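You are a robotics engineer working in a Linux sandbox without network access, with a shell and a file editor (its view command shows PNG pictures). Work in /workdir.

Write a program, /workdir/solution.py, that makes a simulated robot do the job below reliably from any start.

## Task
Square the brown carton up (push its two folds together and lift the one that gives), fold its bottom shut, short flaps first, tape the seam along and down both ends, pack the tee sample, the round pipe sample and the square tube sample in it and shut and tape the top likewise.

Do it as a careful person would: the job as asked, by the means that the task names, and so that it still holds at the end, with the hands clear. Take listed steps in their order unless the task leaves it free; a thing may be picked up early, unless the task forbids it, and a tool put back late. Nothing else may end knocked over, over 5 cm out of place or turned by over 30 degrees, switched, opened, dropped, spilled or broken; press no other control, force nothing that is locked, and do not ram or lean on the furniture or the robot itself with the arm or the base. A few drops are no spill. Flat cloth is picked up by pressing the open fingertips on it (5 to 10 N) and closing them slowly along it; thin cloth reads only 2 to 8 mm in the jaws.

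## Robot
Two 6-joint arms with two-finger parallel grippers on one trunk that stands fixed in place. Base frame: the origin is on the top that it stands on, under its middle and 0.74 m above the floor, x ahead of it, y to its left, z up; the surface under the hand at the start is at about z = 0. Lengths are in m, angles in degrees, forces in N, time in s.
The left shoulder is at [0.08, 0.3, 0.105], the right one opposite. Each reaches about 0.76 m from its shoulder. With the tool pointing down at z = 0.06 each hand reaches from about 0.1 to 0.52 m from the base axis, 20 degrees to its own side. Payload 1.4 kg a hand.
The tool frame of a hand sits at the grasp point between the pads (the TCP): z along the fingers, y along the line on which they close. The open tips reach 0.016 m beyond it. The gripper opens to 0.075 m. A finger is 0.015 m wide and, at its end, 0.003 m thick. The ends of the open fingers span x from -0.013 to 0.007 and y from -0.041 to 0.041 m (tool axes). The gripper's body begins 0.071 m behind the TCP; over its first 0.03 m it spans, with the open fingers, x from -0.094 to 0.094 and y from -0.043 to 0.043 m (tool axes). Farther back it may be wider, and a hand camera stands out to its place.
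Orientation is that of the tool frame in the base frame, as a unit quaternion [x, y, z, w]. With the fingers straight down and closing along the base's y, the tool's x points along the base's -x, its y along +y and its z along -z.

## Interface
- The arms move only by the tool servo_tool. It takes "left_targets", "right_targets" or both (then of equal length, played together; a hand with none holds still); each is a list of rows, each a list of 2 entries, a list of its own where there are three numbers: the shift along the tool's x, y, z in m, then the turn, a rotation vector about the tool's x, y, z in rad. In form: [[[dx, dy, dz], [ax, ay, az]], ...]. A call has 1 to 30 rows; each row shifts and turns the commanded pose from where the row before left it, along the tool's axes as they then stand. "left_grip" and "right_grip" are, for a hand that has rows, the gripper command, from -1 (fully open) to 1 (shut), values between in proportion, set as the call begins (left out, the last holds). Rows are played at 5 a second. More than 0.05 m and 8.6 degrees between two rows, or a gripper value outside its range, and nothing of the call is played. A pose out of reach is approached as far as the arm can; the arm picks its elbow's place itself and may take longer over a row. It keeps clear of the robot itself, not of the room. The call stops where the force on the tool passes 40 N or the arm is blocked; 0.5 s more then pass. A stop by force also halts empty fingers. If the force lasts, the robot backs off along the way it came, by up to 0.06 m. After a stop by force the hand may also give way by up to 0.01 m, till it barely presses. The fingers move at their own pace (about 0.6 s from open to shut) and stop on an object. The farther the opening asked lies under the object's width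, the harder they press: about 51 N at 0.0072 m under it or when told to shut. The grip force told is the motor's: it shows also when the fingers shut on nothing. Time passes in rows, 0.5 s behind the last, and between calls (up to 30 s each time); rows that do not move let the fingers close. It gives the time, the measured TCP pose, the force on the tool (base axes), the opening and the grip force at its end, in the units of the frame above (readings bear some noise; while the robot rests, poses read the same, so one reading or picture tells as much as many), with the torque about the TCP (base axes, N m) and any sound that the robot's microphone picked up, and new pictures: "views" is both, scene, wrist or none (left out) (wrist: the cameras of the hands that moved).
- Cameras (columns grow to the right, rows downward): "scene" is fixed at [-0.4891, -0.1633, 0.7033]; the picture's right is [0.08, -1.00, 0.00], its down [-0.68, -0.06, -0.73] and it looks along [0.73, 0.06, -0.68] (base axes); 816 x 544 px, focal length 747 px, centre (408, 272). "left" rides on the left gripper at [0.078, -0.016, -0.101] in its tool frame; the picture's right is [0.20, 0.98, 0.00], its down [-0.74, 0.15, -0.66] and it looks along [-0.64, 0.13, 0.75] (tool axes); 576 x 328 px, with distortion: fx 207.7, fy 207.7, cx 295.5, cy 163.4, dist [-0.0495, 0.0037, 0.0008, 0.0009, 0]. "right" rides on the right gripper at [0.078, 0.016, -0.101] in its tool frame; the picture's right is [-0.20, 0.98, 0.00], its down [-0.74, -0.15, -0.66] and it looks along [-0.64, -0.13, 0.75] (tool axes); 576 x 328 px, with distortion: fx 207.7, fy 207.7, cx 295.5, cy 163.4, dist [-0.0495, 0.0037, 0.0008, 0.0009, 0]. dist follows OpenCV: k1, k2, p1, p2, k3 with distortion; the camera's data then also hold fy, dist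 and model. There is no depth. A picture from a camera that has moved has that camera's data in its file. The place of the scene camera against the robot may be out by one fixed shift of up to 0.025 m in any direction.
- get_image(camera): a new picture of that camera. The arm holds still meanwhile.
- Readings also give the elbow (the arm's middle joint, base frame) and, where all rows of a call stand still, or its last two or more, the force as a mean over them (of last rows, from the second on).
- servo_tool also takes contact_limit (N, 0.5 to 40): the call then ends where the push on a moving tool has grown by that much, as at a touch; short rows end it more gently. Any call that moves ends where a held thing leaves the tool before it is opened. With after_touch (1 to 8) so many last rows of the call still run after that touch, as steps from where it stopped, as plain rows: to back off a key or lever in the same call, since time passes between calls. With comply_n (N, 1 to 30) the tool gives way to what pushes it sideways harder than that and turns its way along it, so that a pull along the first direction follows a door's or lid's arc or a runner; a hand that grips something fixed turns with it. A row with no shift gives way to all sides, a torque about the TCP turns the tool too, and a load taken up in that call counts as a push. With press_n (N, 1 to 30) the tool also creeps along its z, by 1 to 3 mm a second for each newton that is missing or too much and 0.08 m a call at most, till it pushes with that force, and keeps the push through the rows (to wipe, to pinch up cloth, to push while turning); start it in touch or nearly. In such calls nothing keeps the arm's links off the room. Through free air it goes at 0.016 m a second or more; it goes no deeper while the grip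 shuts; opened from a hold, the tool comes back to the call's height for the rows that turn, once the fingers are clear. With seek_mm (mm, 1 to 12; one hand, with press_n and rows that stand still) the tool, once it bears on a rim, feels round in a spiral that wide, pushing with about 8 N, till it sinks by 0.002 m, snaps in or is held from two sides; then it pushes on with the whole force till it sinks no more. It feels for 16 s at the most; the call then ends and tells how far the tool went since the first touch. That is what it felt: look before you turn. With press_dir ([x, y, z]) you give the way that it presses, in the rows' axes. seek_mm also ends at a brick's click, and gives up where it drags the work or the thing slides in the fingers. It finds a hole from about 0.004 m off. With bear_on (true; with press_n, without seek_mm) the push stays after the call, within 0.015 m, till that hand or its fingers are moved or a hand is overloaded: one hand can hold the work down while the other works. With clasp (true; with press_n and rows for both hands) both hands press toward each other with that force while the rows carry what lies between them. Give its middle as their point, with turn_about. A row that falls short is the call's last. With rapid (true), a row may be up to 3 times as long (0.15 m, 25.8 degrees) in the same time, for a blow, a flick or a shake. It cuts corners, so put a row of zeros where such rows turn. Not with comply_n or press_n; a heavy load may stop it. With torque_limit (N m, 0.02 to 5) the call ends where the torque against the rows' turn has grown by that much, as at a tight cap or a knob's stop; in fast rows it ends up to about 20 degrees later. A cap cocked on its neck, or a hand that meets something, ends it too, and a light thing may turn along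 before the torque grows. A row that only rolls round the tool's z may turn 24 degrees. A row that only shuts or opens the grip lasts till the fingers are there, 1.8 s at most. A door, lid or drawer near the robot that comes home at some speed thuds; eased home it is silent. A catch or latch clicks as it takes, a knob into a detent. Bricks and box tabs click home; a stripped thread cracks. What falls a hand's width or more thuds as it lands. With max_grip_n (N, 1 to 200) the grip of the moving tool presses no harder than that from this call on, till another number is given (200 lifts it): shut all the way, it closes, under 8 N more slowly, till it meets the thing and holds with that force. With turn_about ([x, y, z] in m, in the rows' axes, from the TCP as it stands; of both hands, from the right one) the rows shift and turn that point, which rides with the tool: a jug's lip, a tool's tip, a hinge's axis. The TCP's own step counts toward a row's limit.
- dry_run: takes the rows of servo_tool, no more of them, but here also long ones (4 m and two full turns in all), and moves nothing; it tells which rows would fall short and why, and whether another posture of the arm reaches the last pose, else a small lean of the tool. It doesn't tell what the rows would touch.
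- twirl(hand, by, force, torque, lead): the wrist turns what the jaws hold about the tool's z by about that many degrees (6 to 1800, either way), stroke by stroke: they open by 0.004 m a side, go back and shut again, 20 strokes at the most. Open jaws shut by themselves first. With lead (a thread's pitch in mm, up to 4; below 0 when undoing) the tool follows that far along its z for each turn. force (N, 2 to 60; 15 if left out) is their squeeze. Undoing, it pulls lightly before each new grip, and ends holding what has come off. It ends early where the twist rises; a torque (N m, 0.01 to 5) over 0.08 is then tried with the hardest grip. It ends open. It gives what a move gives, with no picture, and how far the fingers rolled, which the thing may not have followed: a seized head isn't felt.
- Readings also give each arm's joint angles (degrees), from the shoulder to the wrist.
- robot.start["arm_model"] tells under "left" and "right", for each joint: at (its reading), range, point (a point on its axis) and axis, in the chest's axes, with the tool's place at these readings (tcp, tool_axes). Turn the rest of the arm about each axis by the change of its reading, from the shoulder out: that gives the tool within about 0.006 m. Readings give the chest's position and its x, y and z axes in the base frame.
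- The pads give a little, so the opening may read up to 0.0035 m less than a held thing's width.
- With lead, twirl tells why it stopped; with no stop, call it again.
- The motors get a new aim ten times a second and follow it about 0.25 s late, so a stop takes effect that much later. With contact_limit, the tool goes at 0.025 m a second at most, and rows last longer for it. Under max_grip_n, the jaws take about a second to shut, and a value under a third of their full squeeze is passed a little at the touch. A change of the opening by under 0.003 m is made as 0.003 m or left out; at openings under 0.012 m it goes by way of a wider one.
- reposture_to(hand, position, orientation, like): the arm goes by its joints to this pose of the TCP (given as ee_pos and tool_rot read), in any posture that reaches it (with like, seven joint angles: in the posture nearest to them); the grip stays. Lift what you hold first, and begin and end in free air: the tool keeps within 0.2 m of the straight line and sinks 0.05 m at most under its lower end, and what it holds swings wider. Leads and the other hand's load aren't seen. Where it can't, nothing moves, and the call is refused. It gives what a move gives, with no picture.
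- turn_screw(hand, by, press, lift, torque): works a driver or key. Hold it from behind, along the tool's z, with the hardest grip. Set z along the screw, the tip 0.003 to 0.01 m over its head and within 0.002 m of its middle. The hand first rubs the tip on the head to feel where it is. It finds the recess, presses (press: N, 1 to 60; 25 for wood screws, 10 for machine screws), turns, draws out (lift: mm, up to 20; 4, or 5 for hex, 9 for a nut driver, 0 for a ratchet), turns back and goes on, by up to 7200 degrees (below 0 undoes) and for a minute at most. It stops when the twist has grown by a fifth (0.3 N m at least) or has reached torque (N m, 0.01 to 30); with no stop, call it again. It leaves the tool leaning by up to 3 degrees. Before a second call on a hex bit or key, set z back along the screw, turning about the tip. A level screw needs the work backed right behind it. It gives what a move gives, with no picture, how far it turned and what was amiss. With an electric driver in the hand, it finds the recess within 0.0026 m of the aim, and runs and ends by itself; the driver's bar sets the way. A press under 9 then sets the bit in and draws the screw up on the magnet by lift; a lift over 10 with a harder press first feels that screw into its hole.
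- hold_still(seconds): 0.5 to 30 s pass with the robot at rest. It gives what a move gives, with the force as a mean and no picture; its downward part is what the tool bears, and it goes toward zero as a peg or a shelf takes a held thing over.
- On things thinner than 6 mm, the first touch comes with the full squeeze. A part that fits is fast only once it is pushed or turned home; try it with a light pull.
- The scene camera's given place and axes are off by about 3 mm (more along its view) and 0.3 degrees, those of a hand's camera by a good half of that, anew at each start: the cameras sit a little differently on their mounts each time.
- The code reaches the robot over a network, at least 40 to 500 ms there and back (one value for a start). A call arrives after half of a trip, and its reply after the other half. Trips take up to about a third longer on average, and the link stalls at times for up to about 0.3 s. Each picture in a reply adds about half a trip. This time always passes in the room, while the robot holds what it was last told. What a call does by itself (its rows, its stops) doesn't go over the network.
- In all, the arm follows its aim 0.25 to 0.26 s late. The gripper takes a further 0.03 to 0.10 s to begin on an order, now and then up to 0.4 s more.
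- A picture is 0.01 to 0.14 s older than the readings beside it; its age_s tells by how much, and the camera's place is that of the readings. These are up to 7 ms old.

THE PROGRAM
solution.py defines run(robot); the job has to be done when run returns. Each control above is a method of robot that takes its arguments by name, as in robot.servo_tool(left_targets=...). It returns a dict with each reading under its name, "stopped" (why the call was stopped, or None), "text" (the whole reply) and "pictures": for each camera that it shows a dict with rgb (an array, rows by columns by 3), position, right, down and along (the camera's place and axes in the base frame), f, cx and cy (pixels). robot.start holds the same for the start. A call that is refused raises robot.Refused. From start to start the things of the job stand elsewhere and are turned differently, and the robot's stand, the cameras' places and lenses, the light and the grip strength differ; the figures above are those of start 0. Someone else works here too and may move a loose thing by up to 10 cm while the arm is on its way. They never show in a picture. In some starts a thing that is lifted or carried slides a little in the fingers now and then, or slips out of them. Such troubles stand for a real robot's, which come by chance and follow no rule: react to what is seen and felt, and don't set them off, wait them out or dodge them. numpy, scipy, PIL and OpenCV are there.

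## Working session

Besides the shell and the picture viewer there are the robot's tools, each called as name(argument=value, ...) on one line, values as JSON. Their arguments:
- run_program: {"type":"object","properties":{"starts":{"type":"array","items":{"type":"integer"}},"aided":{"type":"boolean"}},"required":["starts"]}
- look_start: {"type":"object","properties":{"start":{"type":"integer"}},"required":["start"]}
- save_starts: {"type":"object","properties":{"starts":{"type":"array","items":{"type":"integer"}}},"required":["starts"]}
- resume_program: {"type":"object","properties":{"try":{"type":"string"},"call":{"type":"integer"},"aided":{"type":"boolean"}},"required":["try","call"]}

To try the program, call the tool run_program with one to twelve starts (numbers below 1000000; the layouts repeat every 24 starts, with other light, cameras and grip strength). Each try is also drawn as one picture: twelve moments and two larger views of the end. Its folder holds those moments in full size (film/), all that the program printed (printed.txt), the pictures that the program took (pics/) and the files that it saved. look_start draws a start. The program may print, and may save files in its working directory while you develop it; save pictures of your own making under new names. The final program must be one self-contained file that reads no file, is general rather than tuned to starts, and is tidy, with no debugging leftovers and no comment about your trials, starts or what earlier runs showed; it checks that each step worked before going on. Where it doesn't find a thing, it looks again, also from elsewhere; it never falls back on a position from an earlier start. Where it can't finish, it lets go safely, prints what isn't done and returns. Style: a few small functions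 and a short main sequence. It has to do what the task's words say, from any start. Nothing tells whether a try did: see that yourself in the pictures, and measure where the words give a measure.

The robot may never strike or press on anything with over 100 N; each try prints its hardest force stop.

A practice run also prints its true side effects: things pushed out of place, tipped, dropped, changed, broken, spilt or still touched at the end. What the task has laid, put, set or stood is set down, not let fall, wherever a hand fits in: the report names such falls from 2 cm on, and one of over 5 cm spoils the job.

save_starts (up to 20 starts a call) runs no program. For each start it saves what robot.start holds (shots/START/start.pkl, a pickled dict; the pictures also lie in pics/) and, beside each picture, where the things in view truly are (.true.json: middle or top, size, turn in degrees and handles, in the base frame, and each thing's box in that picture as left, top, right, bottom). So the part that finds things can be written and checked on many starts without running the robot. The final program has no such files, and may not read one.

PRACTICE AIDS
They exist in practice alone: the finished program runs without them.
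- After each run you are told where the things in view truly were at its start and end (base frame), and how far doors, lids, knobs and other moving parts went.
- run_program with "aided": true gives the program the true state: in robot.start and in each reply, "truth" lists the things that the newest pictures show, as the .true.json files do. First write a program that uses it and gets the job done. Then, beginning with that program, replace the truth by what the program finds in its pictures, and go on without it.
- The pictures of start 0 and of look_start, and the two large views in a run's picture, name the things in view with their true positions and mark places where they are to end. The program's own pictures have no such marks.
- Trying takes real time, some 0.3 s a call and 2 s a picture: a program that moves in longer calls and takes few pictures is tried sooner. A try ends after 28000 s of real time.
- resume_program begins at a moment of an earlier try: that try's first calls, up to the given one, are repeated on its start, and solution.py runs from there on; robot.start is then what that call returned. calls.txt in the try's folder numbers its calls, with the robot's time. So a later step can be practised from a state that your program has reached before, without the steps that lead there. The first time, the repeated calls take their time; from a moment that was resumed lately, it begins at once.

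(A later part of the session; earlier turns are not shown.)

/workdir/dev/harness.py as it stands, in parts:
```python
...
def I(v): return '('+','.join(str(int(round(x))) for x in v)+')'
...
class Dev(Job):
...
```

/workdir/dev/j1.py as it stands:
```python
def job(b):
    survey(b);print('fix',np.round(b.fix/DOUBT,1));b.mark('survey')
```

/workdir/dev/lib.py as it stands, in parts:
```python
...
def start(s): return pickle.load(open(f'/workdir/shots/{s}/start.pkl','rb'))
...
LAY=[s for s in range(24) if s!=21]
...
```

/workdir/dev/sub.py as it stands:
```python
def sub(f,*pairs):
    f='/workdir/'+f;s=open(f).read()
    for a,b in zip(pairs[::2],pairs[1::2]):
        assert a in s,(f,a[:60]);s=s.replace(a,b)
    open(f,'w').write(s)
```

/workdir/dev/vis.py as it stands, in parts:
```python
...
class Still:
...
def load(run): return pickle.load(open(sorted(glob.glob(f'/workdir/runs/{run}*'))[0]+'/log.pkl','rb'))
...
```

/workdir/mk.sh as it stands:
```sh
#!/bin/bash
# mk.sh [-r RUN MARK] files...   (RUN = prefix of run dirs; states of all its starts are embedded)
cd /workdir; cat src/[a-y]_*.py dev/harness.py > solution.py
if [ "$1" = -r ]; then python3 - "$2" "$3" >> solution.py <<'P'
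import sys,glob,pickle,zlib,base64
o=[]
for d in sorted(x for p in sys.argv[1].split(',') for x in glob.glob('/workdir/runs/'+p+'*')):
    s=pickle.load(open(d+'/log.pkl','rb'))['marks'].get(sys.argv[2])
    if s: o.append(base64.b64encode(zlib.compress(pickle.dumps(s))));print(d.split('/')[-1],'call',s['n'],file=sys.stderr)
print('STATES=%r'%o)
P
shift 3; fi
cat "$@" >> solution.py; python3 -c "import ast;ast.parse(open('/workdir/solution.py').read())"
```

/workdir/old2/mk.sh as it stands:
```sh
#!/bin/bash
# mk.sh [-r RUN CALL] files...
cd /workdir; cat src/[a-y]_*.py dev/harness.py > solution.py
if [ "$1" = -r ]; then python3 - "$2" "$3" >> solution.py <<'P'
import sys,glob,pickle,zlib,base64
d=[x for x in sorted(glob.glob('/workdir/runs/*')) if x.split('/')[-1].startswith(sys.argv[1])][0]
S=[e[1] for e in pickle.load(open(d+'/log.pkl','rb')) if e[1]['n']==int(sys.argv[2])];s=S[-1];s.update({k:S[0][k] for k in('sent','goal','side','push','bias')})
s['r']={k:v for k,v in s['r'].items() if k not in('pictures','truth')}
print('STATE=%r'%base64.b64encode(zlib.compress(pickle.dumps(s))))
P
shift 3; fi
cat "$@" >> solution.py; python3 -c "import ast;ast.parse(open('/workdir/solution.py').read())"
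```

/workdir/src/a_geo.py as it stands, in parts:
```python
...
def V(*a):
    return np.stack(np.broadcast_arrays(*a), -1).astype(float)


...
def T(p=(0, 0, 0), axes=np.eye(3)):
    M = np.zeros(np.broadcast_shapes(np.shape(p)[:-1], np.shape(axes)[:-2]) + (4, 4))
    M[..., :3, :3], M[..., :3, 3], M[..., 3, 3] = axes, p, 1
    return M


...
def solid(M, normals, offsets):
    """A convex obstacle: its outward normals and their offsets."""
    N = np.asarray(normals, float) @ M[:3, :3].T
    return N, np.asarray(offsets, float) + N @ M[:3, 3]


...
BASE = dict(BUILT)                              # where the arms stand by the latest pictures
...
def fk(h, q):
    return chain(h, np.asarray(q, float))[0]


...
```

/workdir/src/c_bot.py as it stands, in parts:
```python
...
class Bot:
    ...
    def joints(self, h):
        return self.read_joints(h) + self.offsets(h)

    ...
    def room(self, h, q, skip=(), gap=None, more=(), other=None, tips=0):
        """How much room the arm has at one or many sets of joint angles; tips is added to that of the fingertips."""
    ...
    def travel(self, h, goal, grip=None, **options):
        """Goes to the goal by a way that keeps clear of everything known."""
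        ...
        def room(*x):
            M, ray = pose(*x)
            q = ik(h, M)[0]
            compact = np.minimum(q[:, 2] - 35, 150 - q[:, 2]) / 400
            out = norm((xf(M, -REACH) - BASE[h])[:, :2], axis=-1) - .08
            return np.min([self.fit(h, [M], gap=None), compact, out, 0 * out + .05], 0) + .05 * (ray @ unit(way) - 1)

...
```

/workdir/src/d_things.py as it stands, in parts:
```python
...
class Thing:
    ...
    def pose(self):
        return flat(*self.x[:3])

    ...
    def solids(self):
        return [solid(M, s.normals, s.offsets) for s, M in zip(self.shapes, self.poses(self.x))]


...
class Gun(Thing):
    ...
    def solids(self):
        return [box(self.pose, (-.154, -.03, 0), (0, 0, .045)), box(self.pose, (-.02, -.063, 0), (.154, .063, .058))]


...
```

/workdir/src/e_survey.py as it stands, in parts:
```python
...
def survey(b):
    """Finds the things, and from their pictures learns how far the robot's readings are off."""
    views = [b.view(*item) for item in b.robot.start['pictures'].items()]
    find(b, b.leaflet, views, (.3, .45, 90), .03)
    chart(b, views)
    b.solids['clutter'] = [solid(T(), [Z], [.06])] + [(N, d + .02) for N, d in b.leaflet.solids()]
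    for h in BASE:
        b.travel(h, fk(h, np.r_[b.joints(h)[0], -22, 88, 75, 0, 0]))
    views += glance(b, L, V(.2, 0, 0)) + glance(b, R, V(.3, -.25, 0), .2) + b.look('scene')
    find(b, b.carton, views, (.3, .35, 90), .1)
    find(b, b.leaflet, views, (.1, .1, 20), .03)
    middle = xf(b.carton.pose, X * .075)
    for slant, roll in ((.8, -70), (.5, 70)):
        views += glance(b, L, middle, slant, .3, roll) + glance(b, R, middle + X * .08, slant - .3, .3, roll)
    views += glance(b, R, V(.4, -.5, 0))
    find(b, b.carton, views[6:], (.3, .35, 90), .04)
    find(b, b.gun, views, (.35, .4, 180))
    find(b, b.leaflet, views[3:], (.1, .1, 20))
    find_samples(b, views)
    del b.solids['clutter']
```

```bash
cd /workdir; for f in p22 p23 p24 p25 p26 p27 ; do echo "#### $f"; cat dev/$f.py; done
```

```text
#### p22
SAG={L:V(0,0,.009),R:V(0,0,.002)}
def job(b):
    b.look('scene');S=stand(b,flat(.332,-.241,-53));y=yaw_of(S);b.solids={k:v for k,v in b.solids.items() if k!='carton'};b.push={L:[],R:[]}
    O={L:(-1,0),R:(1,0)};u=S[:3,0]
    def at(h,a,d=0,rho=.056):
        p,n=flap(S,O[h],a,rho=rho);return T(p-n*d+SAG[h],pointing(y,np.interp(a,(0,60,110,150),(0,35,46,54)),0) if h==L else pointing(-5,70,-100))@TIP
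    def arc(h,A,F,**kw):
        for a0,a1 in zip(A,A[1:]):
            b.push[h]=[(flap(S,O[h],min(a1,115))[1]*F*min(1,.2+a1/60),END)]
            back=-b.push[h][0][0]@u*u
            o=OTHER[h];b.push[o]=[(back*(a1<90)*(1 if h==R else .4)+hold[o],END)]
            b.steer({h:[at(h,a) for a in np.linspace(a0,a1,int(abs(a1-a0)/5)+2)[1:]],o:[b.goal[o]]},**kw);b.say(str(a1),h)
    hold={L:0,R:0}
    wall=lambda d,z:T(xf(S,(-.114-d,0,z))+SAG[L],pointing(y,0,0))@TIP
    b.move(L,shift(b.goal[L],0,0,.05))
    b.solids['carton']=box(S,(-.12,-.08,0),(.12,.08,.252))
    b.travel(L,wall(.025,.16),grip=-1);b.travel(R,at(R,0,.05),grip=1);b.settle(L);b.settle(R);b.say('pre',L,R)
    b.play({L:line(b.goal[L],wall(0,.16),.01),R:line(b.goal[R],at(R,0,.015),.01)})
    arc(R,(0,15,30,45,60,78,95),6);b.look('scene')
    b.relax(L);b.play({L:line(b.goal[L],wall(.025,.16))+line(wall(.025,.16),wall(.025,.28))+line(wall(.025,.28),wall(-.018,.28))},{L:-.3})
    b.goal[L]=b.touch(L,wall(-.018,.257));b.say('top',L);hold[L]=V(0,0,-5)
    arc(R,(95,112,129,146),7);b.hold(28);b.hold(12);b.say('held',R)
    b.relax(R);b.move(R,at(R,90,.015),.008);b.say('rest',R)
    rim=lambda z:T(xf(S,(.093,0,z)),pointing(-5,70,-60))@TIP
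    b.move(R,rim(.205));b.settle(R);b.goal[R]=b.touch(R,rim(.18));hold[R]=V(0,0,-8);b.press(R,hold[R]);b.say('rim',R)
    b.relax(L);b.play({L:line(b.goal[L],wall(-.018,.28))+line(wall(-.018,.28),wall(.025,.28))+line(wall(.025,.28),at(L,0,.02))},{L:.4},views='scene')
    S=stand(b,S);b.settle(L);b.move(L,at(L,0),.01)
    arc(L,(0,15,30,45,60,78,95,112,129,146),6.5);b.hold(28);b.hold(12);b.say('held',L);b.look('scene')
    b.relax(L);b.move(L,at(L,90,.015),.008);b.relax(R)
    b.play({h:line(b.goal[h],shift(b.goal[h],0,0,.03)) for h in O},views='scene');b.say('rel')
#### p23
def job(b):
    b.look('scene');S=stand(b,flat(.336,-.243,-52));y=yaw_of(S);b.relax(L,R);u,v=S[:3,0],S[:3,1];H=.177
    def at(h,a,d=0,rho=.056):
        p,n=flap(S,(-1,0),a,rho=rho);return T(p-n*d+SAG[h],pointing(y,np.interp(a,(0,60,110,150),(0,35,46,54)),0))@TIP
    wall=lambda d,z:T(xf(S,(-.114-d,0,z))+SAG[L],pointing(y,0,0))@TIP
    b.play({L:line(b.goal[L],wall(-.018,.28))+line(wall(-.018,.28),wall(.025,.28))+line(wall(.025,.28),at(L,0,.02))},{L:0})
    standing(b,S,H,[(0,1),(0,-1),(-1,0)])
    As=choose(b,R,[(xf(S,(.134,0,H-.016)),-u)],range(0,100,10),range(20,85,5),range(-120,121,20),gap=0)
    stop=lambda d,z=0:T(xf(S,(.114+.003+d,0,H-.016+z))+SAG[R],As)@TIP
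    b.nudge(R,(0,0,.015));b.travel(R,stop(.025));b.settle(R);b.settle(L)
    b.play({R:line(b.goal[R],stop(0),.01),L:line(b.goal[L],at(L,0),.01)});b.say('pre',L,R)
    A=(0,15,30,45,60,78,95,112,129,146)
    for a0,a1 in zip(A,A[1:]):
        F=flap(S,(-1,0),min(a1,110))[1]*6.5*min(1,.2+a1/60);b.push={L:[(F,END)],R:[(-(F@u)*u*(a1<90),END)]}
        b.steer({L:[at(L,a) for a in np.linspace(a0,a1,5)[1:]],R:[b.goal[R]]});b.say(str(a1),L,R)
    b.hold(28);b.hold(12);b.say('held',L);b.look('scene')
    b.relax(L,R);b.play({L:line(b.goal[L],at(L,90,.015),.008)+line(at(L,90,.015),at(L,60,.04)),R:line(b.goal[R],stop(.025))},views='scene');b.say('rel')
    # long flaps
    S=stand(b,S);y=yaw_of(S);standing(b,S,H,[(0,1),(0,-1)]);O={L:(0,1),R:(0,-1)}
    fl=lambda h,a:flap(S,O[h],a,rho=.053,along=-.01*O[h][1])
    PN=lambda h:[(fl(h,a)[0]-d*fl(h,a)[1],fl(h,a)[1],k+['arm']) for a,d,k in((0,.03,[]),(45,0,cs(b)),(90,.018,cs(b)[1:]))]
    ax={L:choose(b,L,PN(L),y-np.arange(10,70,10),range(15,60,5),range(-100,101,20),gap=0),R:choose(b,R,PN(R),range(-30,70,10),range(35,85,5),range(-120,121,20),gap=0)}
    def lf(h,a,d=0): p,n=fl(h,a);return T(p-n*d+SAG[h],ax[h])@TIP
    b.grip(L,1);b.travel(L,lf(L,0,.03));b.travel(R,lf(R,0,.03),grip=1);b.settle(L);b.settle(R)
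    b.play({h:line(b.goal[h],lf(h,0),.01) for h in O},views='scene');b.say('pre',L,R)
    A=(0,15,30,45,60,75,90)
    for a0,a1 in zip(A,A[1:]):
        b.push={h:[(fl(h,a1)[1]*10*min(1,.1+a1/50),END)] for h in O}
        b.steer({h:[lf(h,a) for a in np.linspace(a0,a1,4)[1:]] for h in O});b.say(str(a1),L,R)
    b.hold(28);b.hold(12);b.say('held',L,R);b.look('scene')
    b.relax(L,R);b.play({h:[lf(h,a) for a in range(85,25,-5)]+line(lf(h,30),lf(h,30,.025)) for h in O},views='scene');b.say('rel')
#### p24
def job(b):
    H=.177
    def see(G):
        b.look('scene');S=stand(b,G);standing(b,S,H,[(0,1),(0,-1)]);return S,yaw_of(S)
    S,y=see(flat(.316,-.213,-48))
    wall=lambda d,z:T(xf(S,(-.114-d,0,z))+SAG[L],pointing(y,0,0))@TIP
    b.travel(L,wall(.025,.15),grip=-1);b.settle(L);b.move(L,wall(0,.15),.01)
    for o in((-1,0),(1,0)):
        h=R;pn=lambda a:flap(S,o,a,rho=np.interp(a,(90,150),(.045,.058)))
        n=unit(V(0,0,-1)+S[:3,:3]@V(*o,0)*.2)
        A=choose(b,R,[(pn(80)[0]+Z*.02,n),(pn(150)[0],n,['carton']+[k for k in cs(b) if 0])],range(-40,91,10),range(60,89,4),range(-170,180,10),gap=0)
        at=lambda a,d=0:T(pn(a)[0]-pn(a)[1]*d+SAG[h],A)@TIP
        b.travel(h,at(80,.02));b.settle(h);b.move(h,at(85),.01)
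        Q=(85,105,122,138,150)
        for a0,a1 in zip(Q,Q[1:]):
            F=pn(min(a1,125))[1]*np.interp(a1,(85,135),(1,7));b.push={R:[(F,END)],L:[(-(F@S[:3,0])*S[:3,0]*(o[0]<0),END)]}
            b.steer({h:[at(a) for a in np.linspace(a0,a1,4)[1:]],L:[b.goal[L]]});b.say(str(a1),h)
        b.hold(30);b.hold(30);b.say('held',h)
        b.relax(L,R);b.play({h:[at(a) for a in range(148,84,-3)]+line(at(85),at(85,.03)),L:[b.goal[L]]});b.say('rel')
    b.move(L,wall(.04,.15));b.move(L,T(xf(S,(-.16,0,.24)),pointing(y,20,0))@TIP)
    S,y=see(S)
    O={L:(0,1),R:(0,-1)};v=S[:3,1];gap=.04
    fl=lambda h,a:flap(S,O[h],a,rho=.053,along=.08 if h==L else -.035)
    PN=[(fl(R,a)[0]-d*fl(R,a)[1],fl(R,a)[1],k) for a,d,k in((0,.03,[]),(45,0,cs(b)),(90,.018,cs(b)[1:]))]
    ax={L:pointing(y,20,0),R:choose(b,R,PN,range(-30,100,10),range(35,85,5),range(-120,121,20),gap=0)}
    def lf(h,a,d=0): p,n=fl(h,a);return T(p-n*d+SAG[h]+(h==L)*(Z*.005-v*gap/2),ax[h])@TIP
    b.travel(R,lf(R,0,.03))
    b.move(L,shift(lf(L,0,.014),*S[:3,0]*-.05),grip=1-gap/.0375);b.settle(L);b.settle(R);b.move(L,lf(L,0,.014),.015)
    b.play({h:line(b.goal[h],lf(h,0),.01) for h in O},views='scene');b.say('pre',L,R)
    A=((0,0),(12,12),(26,26),(40,40),(40,60),(40,78),(40,91),(50,91),(65,91),(78,91),(90,91))
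    for a0,a1 in zip(A,A[1:]):
        a0,a1=dict(zip(O,a0)),dict(zip(O,a1))
        F={h:fl(h,a1[h])[1]*10*min(1,.1+a1[h]/50) for h in O};F[R]=F[R]-v*((F[R]+F[L])@v)*.7
        b.push={h:[(F[h],END+(h==L)*V(0,gap/2,0))] for h in O}
        b.steer({h:[lf(h,a) for a in np.linspace(a0[h],a1[h],4)[1:]] for h in O});b.say(str(a1[L])+'/'+str(a1[R]),L,R)
    b.hold(28);b.say('held',L,R);b.look('scene')
    b.relax(R);b.push[L]=[(V(0,0,-19),END)];b.play({R:line(b.goal[R],lf(R,90,.04),.01),L:[b.goal[L]]});b.say('one',L)
    b.steer({L:[b.goal[L]]*2},views='both');b.say('one',L)
#### p25
def job(b):
    H=.177
    def see(G):
        b.look('scene');S=stand(b,G);standing(b,S,H,[(0,1),(0,-1)]);return S,yaw_of(S)
    S,y=see(flat(.328,-.229,-47));u,v=S[:3,0],S[:3,1];b.relax(L,R)
    AL=pointing(y,20,0);lt=lambda x,yy,z:T(xf(S,(x,yy,H+z))+SAG[L]+Z*.005,AL)@TIP
    AR=pointing(y+90,42,0);AF=pointing(y+70,42,0)
    def rf(a,d=0): p,n=flap(S,(0,-1),a,rho=.058,along=-.04);return T(p-n*d+SAG[R],AF)@TIP
    rw=lambda d:T(xf(S,(-.005,-.083-d,H-.02))+SAG[R],AR)@TIP
    print([I(ik(R,M)[0]) for M in(rf(0,.025),rw(.02))],b.fit(R,[rf(0,.025),rw(.02)],gap=.075))
    b.nudge(L,-u*.03);b.move(L,lt(-.14,.077,.022),grip=-.2);b.settle(L);b.move(L,lt(-.055,.077,.022),.015);b.settle(L);b.grip(L,1);b.say('pinch',L)
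    b.travel(R,rf(0,.025));b.settle(R);b.move(R,rf(0),.01);b.say('pre',R)
    A=(0,12,24,36,50,68,88)
    for a0,a1 in zip(A,A[1:]):
        F=flap(S,(0,-1),a1*.85)[1]*min(11,5+a1/4);b.push={R:[(F,END)],L:[(-(F@v)*v*.8,END)]}
        b.follow({R:[rf(a) for a in np.linspace(a0,a1,4)[1:]],L:[b.goal[L]]});b.say(str(a1),L,R)
    b.hold(25);b.say('held',R);b.relax(L,R)
    b.play({R:[rf(a) for a in range(86,24,-5)]+line(rf(25),rf(0,.025))+line(rf(0,.025),rw(.02)),L:[b.goal[L]]},views='scene');b.say('rel')
    S=stand(b,S);b.grip(R,-1);b.settle(R);b.move(R,rw(0),.01);gap=.04
    def lf(a,d=0): p,n=flap(S,(0,1),a,rho=.055,along=.03);return T(p-n*d+SAG[L]+Z*.005-v*gap/2,AL)@TIP
    b.grip(L,1-gap/.0375);b.move(L,lf(0,.01),.015);b.settle(L);b.say('pre',L,R)
    A=(0,12,24,36,50,68,88)
    for a0,a1 in zip(A,A[1:]):
        F=flap(S,(0,1),a1*.85)[1]*min(11,5+a1/4);b.push={L:[(F,END+V(0,gap/2,0))],R:[(-(F@v)*v*.8,END)]}
        b.follow({L:[lf(a) for a in np.linspace(a0,a1,4)[1:]],R:[b.goal[R]]});b.say(str(a1),L,R)
    b.hold(25);b.say('held',L);b.look('scene');b.relax(L,R)
    b.play({L:[lf(a) for a in range(86,24,-5)]+line(lf(25),lt(-.085,.03,.1))+line(lt(-.085,.03,.1),lt(-.085,0,.08)),R:line(b.goal[R],rw(.02))},views='both');b.say('rel')
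    S=stand(b,S);b.grip(L,-.9);b.settle(L);b.move(L,lt(-.085,0,.042),.01)
    for z,F,g in((.03,5,-.6),(.018,11,-.2),(.008,16,.1),(.003,21,.2)):
        b.push[L]=[(V(0,0,-F),END)];b.steer({L:line(b.goal[L],lt(-.085,0,z),.004)},{L:g});b.say(str(F),L)
    b.look('scene');b.say('hold',L)
#### p26
def job(b):
    H=.177
    def see(G):
        b.look('scene');S=stand(b,G);standing(b,S,H,[(0,-1)]);return S,yaw_of(S)
    S,y=see(flat(.354,-.215,-46));u,v=S[:3,0],S[:3,1];b.relax(L,R)
    AL=pointing(y,20,0);lt=lambda x,yy,z:T(xf(S,(x,yy,H+z))+SAG[L]+Z*.005,AL)@TIP
    lw=lambda d,z=0:T(xf(S,(-.04,.083+d,H-.014+z))+SAG[L],pointing(y-28,40,0))@TIP
    AF=pointing(y+75,38,0);rt=lambda d,z:T(xf(S,(-.04,-.081+d,H+z))+SAG[R],AF)@TIP
    b.play({L:line(b.goal[L],lw(.02,.07))+line(lw(.02,.07),lw(.02)),R:line(b.goal[R],rt(-.025,.058))},{L:1,R:1});b.settle(L);b.settle(R)
    b.play({L:line(b.goal[L],lw(0),.01),R:line(b.goal[R],rt(0,.058),.01)});b.say('pre',L,R)
    for d,z,F in((.008,.057,5),(.015,.056,8),(.022,.054,11),(.03,.051,13),(.04,.046,13),(.048,.036,10)):
        b.push={R:[(v*F-Z*F*d*10,END)],L:[(-v*F,END)]}
        b.steer({R:line(b.goal[R],rt(d,z),.004),L:[b.goal[L]]});b.say(str(F),L,R)
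    for a in(65,78,89):
        p,n=flap(S,(0,-1),a,rho=.056,along=-.04);F=flap(S,(0,-1),a*.9)[1]*11;b.push={R:[(F,END)],L:[(-(F@v)*v,END)]}
        b.steer({R:line(b.goal[R],T(p+SAG[R],AF)@TIP,.005),L:[b.goal[L]]});b.say(str(a),L,R)
    b.hold(25);b.relax(L,R);b.play({R:line(b.goal[R],rt(.04,.046),.008)+line(rt(.04,.046),rt(-.01,.07)),L:line(b.goal[L],lw(.02))+line(lw(.02),lw(.02,.1))},views='scene');b.say('rel')
    S=stand(b,S);b.move(L,lt(-.085,0,.08),grip=-.9);b.settle(L);b.move(L,lt(-.085,0,.042),.01)
    for z,F,g in((.03,5,-.6),(.018,11,-.2),(.008,16,.1),(.003,21,.2)):
        b.push[L]=[(V(0,0,-F),END)];b.steer({L:line(b.goal[L],lt(-.085,0,z),.004)},{L:g});b.say(str(F),L)
    b.look('scene');b.say('hold',L)
#### p27
def job(b):
    H=.177
    def see(G):
        b.look('scene');S=stand(b,G);standing(b,S,H+.045,[]);return S,yaw_of(S)
    S,y=see(flat(.371,-.21,-46));u,v=S[:3,0],S[:3,1];b.relax(L,R)
    b.play({R:line(b.goal[R],shift(b.goal[R],*Z*.05),.008)+line(shift(b.goal[R],*Z*.05),shift(b.goal[R],*Z*.06-v*.05)),L:line(b.goal[L],shift(b.goal[L],*v*.012-u*.1))})
    S,y=see(S);G=flat(.31,-.2,-50)
    As=choose(b,R,[(xf(K,(.134,0,.1)),-K[:3,0]) for K in(S,)],range(0,100,10),range(20,85,5),range(-120,121,20),gap=0)
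    both=lambda h,C,d=0:T(xf(C,(-.114-d,0,.1))+SAG[L],pointing(yaw_of(C),22,0))@TIP if h==L else T(xf(C,(.117+d,0,.1)),As)@TIP
    b.travel(L,both(L,S,.03));b.grip(L,-1);b.travel(R,both(R,S,.03));b.settle(L);b.settle(R);b.play({h:line(b.goal[h],both(h,S),.01) for h in BASE})
    b.push={L:[(u*3,END)],R:[(-u*3,END)]};b.play({h:[both(h,c) for c in line(S,G,.008,2)] for h in BASE});b.relax(L,R)
    b.play({h:line(b.goal[h],both(h,G,.025),.01) for h in BASE});S,y=see(G);b.say('slid');u,v=S[:3,0],S[:3,1]
    take_gun(b)
    AL=pointing(y,20,0);lt=lambda x,yy,z:T(xf(S,(x,yy,H+z))+SAG[L]+Z*.005,AL)@TIP
    b.travel(L,lt(-.085,0,.085));b.settle(L);b.move(L,lt(-.085,0,.042),.01)
    for z,F,g in((.03,5,-.6),(.018,11,-.2),(.008,16,.1),(.003,21,.2)):
        b.push[L]=[(V(0,0,-F),END)];b.steer({L:line(b.goal[L],lt(-.085,0,z),.004)},{L:g});b.say(str(F),L)
    b.look('scene');S=stand(b,S);standing(b,S,H,[]);Q=S@T((0,0,H+.0025),rz(180))
    g=lambda x,z,a:Q@gun_at(x,z,a)@GRASP
    b.travel(R,g(-.16,-.04,88));b.settle(R);b.look('scene');b.say('gun',R,L);print(gun_err(b,Q),b.truth['red tape gun'])
```

```bash
cd /workdir; for f in gun2 p30 p31 ; do echo "#### $f"; cat dev/$f.py; done; python3 -c "
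import pickle
L=pickle.load(open('dev/layouts.pkl','rb'))
for k in L: print(k,' '.join(n[:6]+'('+','.join(str(int(round(x*m))) for x,m in zip(v,(1000,1000,1)))+')' for n,v in L[k].items()))
"
```

```text
#### gun2
NAT=T((.141,-.050,.029),rz(-5))
GB=np.array([[0,0,0,.028],[-.05,.025,0,.03],[-.108,.051,0,.058],[-.18,.013,0,.02],[-.22,.013,0,.02],[-.26,.013,0,.02],[-.285,.013,0,.02]])
GRASP=T((-.205,.014,-.006),down(180));GI=inv(GRASP)
WEIGHT=(V(0,0,4.5),xf(GI,(-.12,.03,0)))
def gun_at(x,z,g): return T((x,0,z),ry(-g)@np.array([[-1,0,0],[0,0,1],[0,1,0.]]))
def gun_err(b,S):
    """true minus read place of the gun's middle, in the frame S"""
    if 'MOCK' in globals() or 'red tape gun' not in b.truth_now: return V(0,0,0)
    return S[:3,:3].T@(V(*b.truth_now['red tape gun']['centre'])-xf(b.pose(R)@GI@inv(NAT),(0,0,.029)))
def take_gun(b):
    M=thing(b,'red tape gun')@NAT@GRASP;b.mem['gunhome']=M
    b.travel(R,shift(M,0,0,.08));b.grip(R,-.6);b.settle(R);b.move(R,M,.015);b.settle(R);b.grip(R,1)
    b.solids.pop('gun');b.load[R]=np.c_[xf(GI,GB[:,:3]),GB[:,3]];b.push[R]=[WEIGHT]
    b.move(R,shift(M,0,0,.08),.015)
#### p30
def job(b):
    H=.177
    b.look('scene');S=stand(b,flat(.308,-.198,-48));standing(b,S,H+.045,[]);y=yaw_of(S);Q=S@T((0,0,H+.0025),rz(180));t=Q[:3,0]
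    corr=Q[:3,:3]@V(0,.006,.002);SG=-4
    def g(x,z,a): M=shift(Q@gun_at(x,z,a)@GRASP,*corr);return T(M[:3,3],rot(t*rad(SG))@M[:3,:3])
    lt=lambda x,yy,z,A:T(xf(S,(x,yy,H+.0025+z))+SAG[L]+Z*.002,A)@TIP
    A1=pointing(y,45,0);A2=pointing(y-33,45,0)
    b.relax(L);b.move(L,lt(-.085,0,.07,pointing(y,30,0)));b.move(L,lt(-.045,0,.065,pointing(y,36,0)),grip=-.9);b.settle(L);b.move(L,lt(-.04,0,.04,pointing(y,40,0)),.01)
    for z,F,gr in((.025,4,-.6),(.01,10,-.3),(0,15,-.1),(0,19,-.1)):
        b.push[L]=[(V(0,0,-F),END)];b.play({L:line(b.goal[L],lt(-.04,0,z,A1),.004)},{L:gr})
    b.say('hold',L);standing(b,S,H,[])
    b.travel(R,g(-.16,-.06,94));b.settle(R);RO=GI[:3,3]
    def ro():
        N=inv(Q)@shift(b.pose(R),*-corr);return (T(N[:3,3],rx(-SG)@N[:3,:3])@GI)[:3,3]
    def go(x,z,a,F,tag,**kw):
        b.push[R]=[WEIGHT,(t*F[0]-Z*F[1],RO)];b.play({R:line(b.goal[R],g(x,z,a),.006,3)},**kw)
        print(f'#{b.n} {tag} {I((x*1000,z*1000,a))}{F} ro{I(ro()*1000)} err{I(gun_err(b,Q)*1000)} F{I(Q[:3,:3].T@b.force(R))}',carton_state(b)[-30:]);return ro()
    x=go(-.14,-.06,94,(0,0),'near')[0]
    for i in range(2): x=go(x,-.06,94,(7,0),'press')[0]
    go(x,-.022,92,(7,0),'up');x0=x
    for z in np.arange(-.016,.03,.004):
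        if go(x,z,90,(6,0),'up')[0]>x0+.014: break
    z=go(x+.036,z+.006,80,(0,9),'top')[2];z=go(x+.062,z,72,(0,11),'top')[2]
    b.relax(L);b.play({L:line(b.goal[L],lt(-.04,0,.025,A1),.01)+line(lt(-.04,0,.025,A1),lt(-.025,.058,.025,A2))},{L:1});b.say('free',L);b.settle(L)
    b.move(L,lt(-.025,.058,0,A2),.008);b.press(L,(0,0,-17));b.say('side',L)
    for d,a in((.11,66),(.16,62),(.205,60)): z=go(x+d,z,a,(0,10),'top')[2]
    for d in np.arange(.215,.28,.008):
        p=go(x+d,z,58,(0,9),'edge')
        if p[2]<z-.008: break
    x=p[0];z-=.0125
    go(x,z-.012,40,(0,0),'corner')
    for i in range(2): x=go(x,z-.014,38,(-7,0),'wall')[0]
    x=go(x,z-.035,38,(-7,0),'down')[0];go(x,z-.06,38,(-7,0),'down',views='scene')
    for a in(46,54,62,70):
        go(x,z-.06,a,(-6,0),'tilt')
        if 'snap' in b.now['text']: break
    go(x+.025,z-.06,a,(0,0),'off');go(x+.025,.05,60,(0,0),'off');b.relax(L);b.nudge(L,(0,0,.04));b.travel(L,fk(L,V(-45,-25,110,55,0,0)));go(x,.06,80,(0,0),'up')
    b.travel(R,shift(b.mem['gunhome'],0,0,.08));b.move(R,shift(b.mem['gunhome'],0,0,.012),.015);b.push[R]=[];b.move(R,b.mem['gunhome'],.004);b.grip(R,-.6);b.load[R]=np.zeros((0,4));b.nudge(R,(0,0,.08))
    b.travel(L,viewpose(b,L,xf(S,(-.114,0,.15)),S[:3,0]-Z*.5,.22));b.look('scene');b.look('left');b.say('end');print(b.truth['red tape gun'])
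    b.travel(R,viewpose(b,R,xf(S,(.114,0,.15)),-S[:3,0]-Z*.7,.22),grip=1);b.look('right')
#### p31
def job(b):
    H=.177;b.relax(L,R)
    b.look('scene');S=stand(b,flat(.321,-.192,-38));standing(b,S,H,[]);G=flat(.305,-.205,-50);yp,zp=-.045,.1
    def body(a,c):
        """carton frame rolled by a with its middle c beyond the station"""
        return G@T((0,c,.079*abs(np.sin(rad(a)))+.09*abs(np.cos(rad(a)))),rx(-a))@T((0,0,-.09))
    A=np.arange(0,181,5);arc=lambda a,s:.12*np.sin(rad(a-s))
    c=np.zeros(len(A))
    for i,a in enumerate(A):
        c[i]=np.interp(a,(0,40),(0,-.04)) if a<=40 else -.04+arc(a,41)-arc(40,41) if a<=90 else np.interp(a,(90,105),(-.03,-.045)) if a<=105 else -.045+arc(a,139)-arc(105,139) if a<=145 else np.interp(a,(145,180),(.035,0))
    keep=dict(b.solids);b.solids['carton']=box(G,(-.114,-.14,0),(.114,.14,.24))
    As=choose(b,R,[(xf(body(a,k),(.135,yp,zp)),-G[:3,0],['arm']) for a,k in list(zip(A,c))[::6]],range(30,100,6),range(12,70,6),range(-180,180,15),gap=0);b.solids=keep
    both=lambda h,C,d=0:T(xf(C,(-.114-d,yp,zp))+SAG[L],pointing(yaw_of(C),22,0))@TIP if h==L else T(xf(C,(.116+d,yp,zp))+SAG[R],As)@TIP
    b.travel(L,both(L,S,.03),grip=1);b.travel(R,both(R,S,.03));b.settle(L);b.settle(R);b.play({h:line(b.goal[h],both(h,S),.01) for h in BASE})
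    def go(Cs,tag,F=7,**kw):
        u=Cs[-1][:3,0];b.push={L:[(u*F,END)],R:[(-u*F,END)]};b.play({h:[both(h,k) for k in Cs] for h in BASE},**kw)
        M=None if 'MOCK' in globals() else cpose(b)
        if M is not None: print(b.n,tag,carton_state(b)[-32:],'tips',*[I(xf(inv(M)@b.pose(h),END)*1000) for h in BASE],I(b.force(L)),I(b.force(R)))
    go([S]*2,'clasp');go(line(S,G,.008,2),'slide')
    for i in range(1,len(A),3):
        P=[body(A[i-1],c[i-1])]
        for j in range(i,i+3): P+=line(P[-1],body(A[j],c[j]),.008,3)
        go(P[1:],str(A[i+2]),views='scene' if i%9==4 else 'none')
    b.relax(L,R);E=body(180,0);b.play({h:[b.goal[h]]*2+line(b.goal[h],both(h,E,.025),.008) for h in BASE},views='scene');b.say('out')
0 tee sa(693,-204,-148) round (582,-170,-133) square(753,-380,40) tape g(401,-410,50) leafle(404,40,-44) insula(697,-477,-51) carton(103,-145,-45)
1 tee sa(486,-305,126) round (355,-142,141) square(765,-460,-106) tape g(471,-551,50) leafle(499,-42,-54) carton(96,-172,-45)
2 tee sa(682,-295,40) round (562,-283,-63) square(789,-232,58) tape g(436,-445,50) leafle(356,50,-33) insula(732,-513,-51) carton(127,-162,-49)
3 tee sa(602,-254,140) round (634,-385,24) square(807,-350,139) tape g(401,-410,50) leafle(404,44,-45) insula(697,-477,-51) carton(103,-145,-45)
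4 tee sa(677,-174,154) round (319,-120,-164) square(663,-305,-29) tape g(401,-410,50) leafle(403,41,-44) insula(697,-477,-51) carton(103,-145,-45)
5 tee sa(629,-254,137) round (605,-156,136) square(684,-361,122) tape g(401,-410,50) leafle(406,42,-45) insula(697,-477,-51) carton(103,-145,-45)
6 tee sa(618,-309,47) round (369,-138,59) square(687,-201,175) tape g(401,-410,50) leafle(396,66,-40) insula(697,-477,-51) carton(122,-180,-42)
7 tee sa(787,-224,150) round (704,-380,-41) square(536,-214,77) tape g(401,-410,50) leafle(404,41,-44) insula(697,-477,-51) carton(103,-145,-45)
8 tee sa(752,-203,-171) round (579,-183,93) square(622,-396,-114) tape g(401,-410,50) leafle(404,41,-44) insula(697,-477,-51) carton(103,-145,-45)
9 tee sa(608,-193,140) round (685,-99,-132) square(608,-382,-66) tape g(401,-480,50) leafle(422,34,-35) insula(697,-548,-51) carton(134,-158,-67)
10 tee sa(463,-565,131) round (307,-202,-15) square(308,-670,-78) tape g(144,-523,5) insula(305,-780,-96) leafle(473,-237,-94) carton(205,-9,-107)
11 tee sa(324,-660,19) round (287,-393,117) square(521,-652,120) tape g(144,-523,5) insula(305,-780,-96) leafle(479,-259,-97) carton(167,-27,-120)
12 tee sa(763,-298,95) round (749,-124,77) square(680,-454,-110) tape g(471,-480,50) leafle(466,17,-43) carton(188,-141,-72)
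13 tee sa(566,-312,-29) round (582,-552,-111) square(754,-436,39) leafle(392,36,-32) tape g(401,-480,50) carton(146,-148,-34)
14 tee sa(768,-279,177) round (668,-213,-50) square(721,-408,76) tape g(471,-480,50) leafle(440,-40,-61) carton(102,-175,-43)
15 tee sa(760,-236,112) round (609,-534,117) square(749,-355,-9) tape g(471,-480,50) leafle(512,-60,-39) carton(169,-181,-45)
16 tee sa(648,-331,-69) round (385,-269,-143) square(789,-465,-100) leafle(406,-22,-41) tape g(471,-551,50) carton(157,-186,-67)
17 tee sa(764,-163,61) round (401,-194,144) square(627,-312,58) tape g(471,-480,50) leafle(475,77,-49) carton(202,-160,-69)
18 tee sa(685,-220,-121) round (556,-192,-145) square(817,-386,170) tape g(401,-410,50) leafle(404,43,-45) insula(697,-477,-51) carton(103,-145,-45)
19 tee sa(660,-415,50) round (717,-244,30) square(590,-347,-71) tape g(401,-480,50) leafle(356,-46,-47) carton(99,-160,-46)
20 tee sa(622,-245,115) round (739,-400,-29) square(814,-338,89) tape g(401,-410,50) leafle(358,43,-30) insula(697,-477,-51) carton(109,-138,-43)
22 tee sa(478,-554,84) round (296,-379,-35) square(408,-726,46) leafle(480,-94,-106) tape g(144,-523,5) carton(169,-23,-86)
23 tee sa(812,-411,51) round (549,-226,-20) square(594,-350,104) tape g(401,-480,50) leafle(330,8,-58) insula(697,-548,-51) carton(144,-195,-52)
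```

View /workdir/start0/pics/000_scene.png

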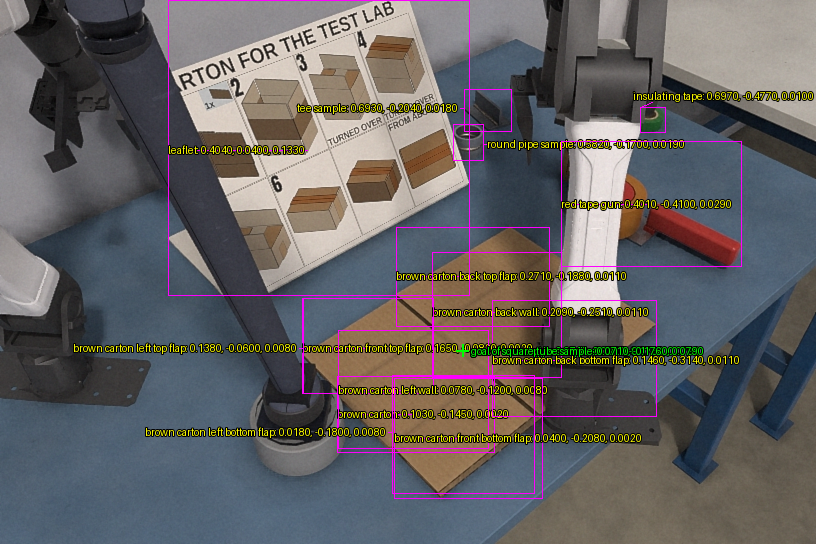

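```bash
cd /workdir; cat > /tmp/t.py <<'E'
exec(open('/workdir/dev/vis.py').read())
LY=pickle.load(open('/workdir/dev/layouts.pkl','rb'))
for s in LAY:
    b=Dev(Still(start(s)))
    b.leaflet.x=LY[s]['leaflet'];b.solids['leaflet']=b.leaflet.solids()
    g=LY[s]['tape gun'];sq=abs(g[2]-5)<1;n=V(1,0,0) if sq else V(.707,.707,0);v0=.68 if sq else n[:2]@g[:2]+.505
    b.solids['wall']=[solid(T(),[-n],[-v0-.04])]
    a=b.joints(L);z=np.r_[a[0],-22,88,75,0,0]
    q=np.linspace(a,z,10)
    print(s,I(a),I(b.pose(L)[:3,3]*1000),I(fk(L,z)[:3,3]*1000),I(b.room(L,q)*1000),I(b.room(L,q,['wall'])*1000), I(b.joints(R)))
E
python3 /tmp/t.py
```

```text
0 (-1,-21,111,61,1,-1) (309,293,179) (298,297,290) (26,20,22,15,9,12,22,31,28,30) (26,20,22,15,9,12,22,31,28,30) (1,25,74,81,-1,1)
1 (-11,4,95,82,1,-11) (296,243,148) (293,254,290) (11,12,13,16,19,23,27,33,39,46) (49,51,53,57,61,67,73,81,89,95) (-62,22,80,78,0,-61)
2 (-12,25,74,82,1,-11) (388,218,126) (292,250,290) (14,20,27,19,25,32,29,40,43,36) (47,38,28,19,25,32,29,40,43,36) (1,26,74,82,-1,0)
3 (-1,-21,111,61,1,-1) (309,294,180) (298,297,290) (20,15,16,10,3,10,19,29,22,27) (20,15,16,10,3,10,19,29,22,27) (1,25,72,83,-1,1)
4 (-1,-21,111,61,0,-1) (309,294,179) (298,296,290) (26,20,22,16,9,12,22,31,27,30) (26,20,22,16,9,12,22,31,27,30) (1,25,75,81,-1,1)
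5 (-1,-21,111,61,0,-1) (309,294,178) (298,297,290) (21,15,17,10,4,9,19,28,22,27) (21,15,17,10,4,9,19,28,22,27) (1,25,77,78,-1,1)
6 (-10,-10,75,86,3,-10) (300,242,295) (294,259,290) (20,19,19,18,18,17,16,16,15,14) (20,19,19,18,18,17,16,16,15,14) (0,25,74,82,-1,1)
7 (-1,-21,111,61,1,-1) (309,293,180) (298,296,290) (25,19,21,14,8,12,22,31,27,29) (25,19,21,14,8,12,22,31,27,29) (1,25,77,79,-1,1)
8 (-1,-21,111,61,0,-1) (309,294,180) (298,296,290) (25,19,21,15,8,12,22,31,27,29) (25,19,21,15,8,12,22,31,27,29) (1,26,71,84,-1,1)
9 (-12,4,102,74,1,-11) (298,240,116) (293,252,290) (13,13,13,15,18,9,-2,14,19,23) (28,30,26,27,18,9,-2,14,19,23) (1,26,74,81,-1,1)
10 (-1,25,76,79,1,-1) (398,294,116) (298,297,290) (98,98,98,98,98,97,97,96,96,95) (98,98,98,98,98,97,97,96,96,95) (-59,2,103,75,0,-58)
11 (-1,25,74,81,1,-1) (399,294,124) (298,298,290) (94,95,95,96,96,96,96,96,96,95) (94,95,95,96,96,96,96,96,96,95) (-59,2,103,75,0,-58)
12 (-12,25,76,80,1,-13) (387,217,119) (292,250,290) (7,18,11,8,-7,-17,-5,5,20,38) (7,18,11,8,-7,-17,-5,5,20,38) (1,26,73,82,-1,1)
13 (-11,4,99,78,1,-10) (299,241,132) (293,253,290) (11,12,13,15,19,22,18,29,40,35) (15,19,25,32,34,28,18,29,41,35) (-62,23,80,78,1,-61)
14 (-12,25,76,80,1,-11) (387,217,117) (292,250,290) (15,14,19,1,2,13,25,38,48,61) (23,14,19,1,2,13,25,38,48,61) (1,26,74,82,-1,1)
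15 (-12,25,74,81,1,-11) (387,218,124) (292,250,290) (14,20,27,35,36,51,64,75,87,95) (62,58,55,45,36,51,64,75,89,95) (1,26,74,82,-1,0)
16 (-11,4,102,75,1,-11) (299,241,120) (293,253,290) (10,11,12,14,17,21,26,30,38,38) (57,48,46,58,48,38,27,30,44,38) (-59,2,103,76,1,-58)
17 (-1,-21,111,61,1,-1) (309,294,177) (298,297,290) (-1,0,2,9,16,24,25,29,36,43) (-1,0,2,9,16,24,25,29,36,43) (1,26,74,81,-1,1)
18 (-1,-21,111,61,1,-1) (309,294,179) (298,297,290) (21,14,16,10,4,9,19,29,22,27) (21,14,16,10,4,9,19,29,22,27) (1,25,74,81,-1,1)
19 (-13,2,102,73,1,-11) (301,233,125) (291,246,290) (18,19,20,22,25,29,34,39,46,53) (58,62,61,56,56,56,44,40,54,54) (-62,22,80,78,1,-61)
20 (-12,26,71,84,1,-11) (388,220,135) (292,251,290) (13,19,26,29,36,43,36,47,53,45) (47,45,37,29,36,43,36,47,53,45) (1,26,74,82,-1,1)
22 (-1,25,78,77,1,-1) (397,293,107) (298,297,290) (93,96,101,100,99,99,98,97,96,95) (93,96,101,100,99,99,98,97,96,95) (1,5,100,76,-1,0)
23 (-11,4,100,76,1,-11) (298,241,126) (293,253,290) (10,12,13,13,18,17,5,19,24,25) (10,15,13,13,19,17,5,19,24,25) (1,26,74,81,-1,1)
```

```bash
cd /workdir; python3 - <<'E'
exec(open('dev/sub.py').read())
sub('src/e_survey.py',"""    b.solids['clutter'] = [solid(T(), [Z], [.06])] + [(N, d + .02) for N, d in b.leaflet.solids()]
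    for h in BASE:
        b.travel(h, fk(h, np.r_[b.joints(h)[0], -22, 88, 75, 0, 0]))
""","""    b.solids['clutter'] = [solid(T(), [Z], [.06])]
    for h in BASE:
        b.travel(h, fk(h, np.r_[b.joints(h)[0], -22, 88, 75, 0, 0]))
    b.solids['clutter'] += [(N, d + .015) for N, d in b.leaflet.solids()]
""")
E
./mk.sh dev/j1.py; nproc; for s in 0,1,2,3,4,5 6,7,8,9,10,11 12,13,14,15,16 17,18,19,20,22,23; do python3 dev/mock.py $s & done; wait
```

```text
2
START 12 10s
  fix [0. 0. 0. 0. 0. 0. 0. 0. 0. 0. 0. 0. 0. 0. 0. 0. 0. 0. 0. 0. 0. 0. 0. 0. 0. 0. 0. 0. 0. 0.]
START 13 11s
  fix [0. 0. 0. 0. 0. 0. 0. 0. 0. 0. 0. 0. 0. 0. 0. 0. 0. 0. 0. 0. 0. 0. 0. 0. 0. 0. 0. 0. 0. 0.]
START 14 10s
  fix [0. 0. 0. 0. 0. 0. 0. 0. 0. 0. 0. 0. 0. 0. 0. 0. 0. 0. 0. 0. 0. 0. 0. 0. 0. 0. 0. 0. 0. 0.]
START 15 5s
  fix [0. 0. 0. 0. 0. 0. 0. 0. 0. 0. 0. 0. 0. 0. 0. 0. 0. 0. 0. 0. 0. 0. 0. 0. 0. 0. 0. 0. 0. 0.]
START 16 14s
  fix [0. 0. 0. 0. 0. 0. 0. 0. 0. 0. 0. 0. 0. 0. 0. 0. 0. 0. 0. 0. 0. 0. 0. 0. 0. 0. 0. 0. 0. 0.]
START 0 10s
  fix [0. 0. 0. 0. 0. 0. 0. 0. 0. 0. 0. 0. 0. 0. 0. 0. 0. 0. 0. 0. 0. 0. 0. 0. 0. 0. 0. 0. 0. 0.]
START 1 9s
  fix [0. 0. 0. 0. 0. 0. 0. 0. 0. 0. 0. 0. 0. 0. 0. 0. 0. 0. 0. 0. 0. 0. 0. 0. 0. 0. 0. 0. 0. 0.]
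START 2 10s
  fix [0. 0. 0. 0. 0. 0. 0. 0. 0. 0. 0. 0. 0. 0. 0. 0. 0. 0. 0. 0. 0. 0. 0. 0. 0. 0. 0. 0. 0. 0.]
START 3 10s
  fix [0. 0. 0. 0. 0. 0. 0. 0. 0. 0. 0. 0. 0. 0. 0. 0. 0. 0. 0. 0. 0. 0. 0. 0. 0. 0. 0. 0. 0. 0.]
START 4 10s
  fix [0. 0. 0. 0. 0. 0. 0. 0. 0. 0. 0. 0. 0. 0. 0. 0. 0. 0. 0. 0. 0. 0. 0. 0. 0. 0. 0. 0. 0. 0.]
START 5 6s
  fix [0. 0. 0. 0. 0. 0. 0. 0. 0. 0. 0. 0. 0. 0. 0. 0. 0. 0. 0. 0. 0. 0. 0. 0. 0. 0. 0. 0. 0. 0.]
START 6 11s
  fix [0. 0. 0. 0. 0. 0. 0. 0. 0. 0. 0. 0. 0. 0. 0. 0. 0. 0. 0. 0. 0. 0. 0. 0. 0. 0. 0. 0. 0. 0.]
START 7 8s
  fix [0. 0. 0. 0. 0. 0. 0. 0. 0. 0. 0. 0. 0. 0. 0. 0. 0. 0. 0. 0. 0. 0. 0. 0. 0. 0. 0. 0. 0. 0.]
START 8 10s
  fix [0. 0. 0. 0. 0. 0. 0. 0. 0. 0. 0. 0. 0. 0. 0. 0. 0. 0. 0. 0. 0. 0. 0. 0. 0. 0. 0. 0. 0. 0.]
START 9 14s
  fix [0. 0. 0. 0. 0. 0. 0. 0. 0. 0. 0. 0. 0. 0. 0. 0. 0. 0. 0. 0. 0. 0. 0. 0. 0. 0. 0. 0. 0. 0.]
START 10 15s
  fix [0. 0. 0. 0. 0. 0. 0. 0. 0. 0. 0. 0. 0. 0. 0. 0. 0. 0. 0. 0. 0. 0. 0. 0. 0. 0. 0. 0. 0. 0.]
START 11 6s
  fix [0. 0. 0. 0. 0. 0. 0. 0. 0. 0. 0. 0. 0. 0. 0. 0. 0. 0. 0. 0. 0. 0. 0. 0. 0. 0. 0. 0. 0. 0.]
START 17 16s
  fix [0. 0. 0. 0. 0. 0. 0. 0. 0. 0. 0. 0. 0. 0. 0. 0. 0. 0. 0. 0. 0. 0. 0. 0. 0. 0. 0. 0. 0. 0.]
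START 18 10s
  fix [0. 0. 0. 0. 0. 0. 0. 0. 0. 0. 0. 0. 0. 0. 0. 0. 0. 0. 0. 0. 0. 0. 0. 0. 0. 0. 0. 0. 0. 0.]
START 19 16s
  fix [0. 0. 0. 0. 0. 0. 0. 0. 0. 0. 0. 0. 0. 0. 0. 0. 0. 0. 0. 0. 0. 0. 0. 0. 0. 0. 0. 0. 0. 0.]
START 20 6s
  fix [0. 0. 0. 0. 0. 0. 0. 0. 0. 0. 0. 0. 0. 0. 0. 0. 0. 0. 0. 0. 0. 0. 0. 0. 0. 0. 0. 0. 0. 0.]
START 22 7s
  fix [0. 0. 0. 0. 0. 0. 0. 0. 0. 0. 0. 0. 0. 0. 0. 0. 0. 0. 0. 0. 0. 0. 0. 0. 0. 0. 0. 0. 0. 0.]
START 23 11s
  fix [0. 0. 0. 0. 0. 0. 0. 0. 0. 0. 0. 0. 0. 0. 0. 0. 0. 0. 0. 0. 0. 0. 0. 0. 0. 0. 0. 0. 0. 0.]
```

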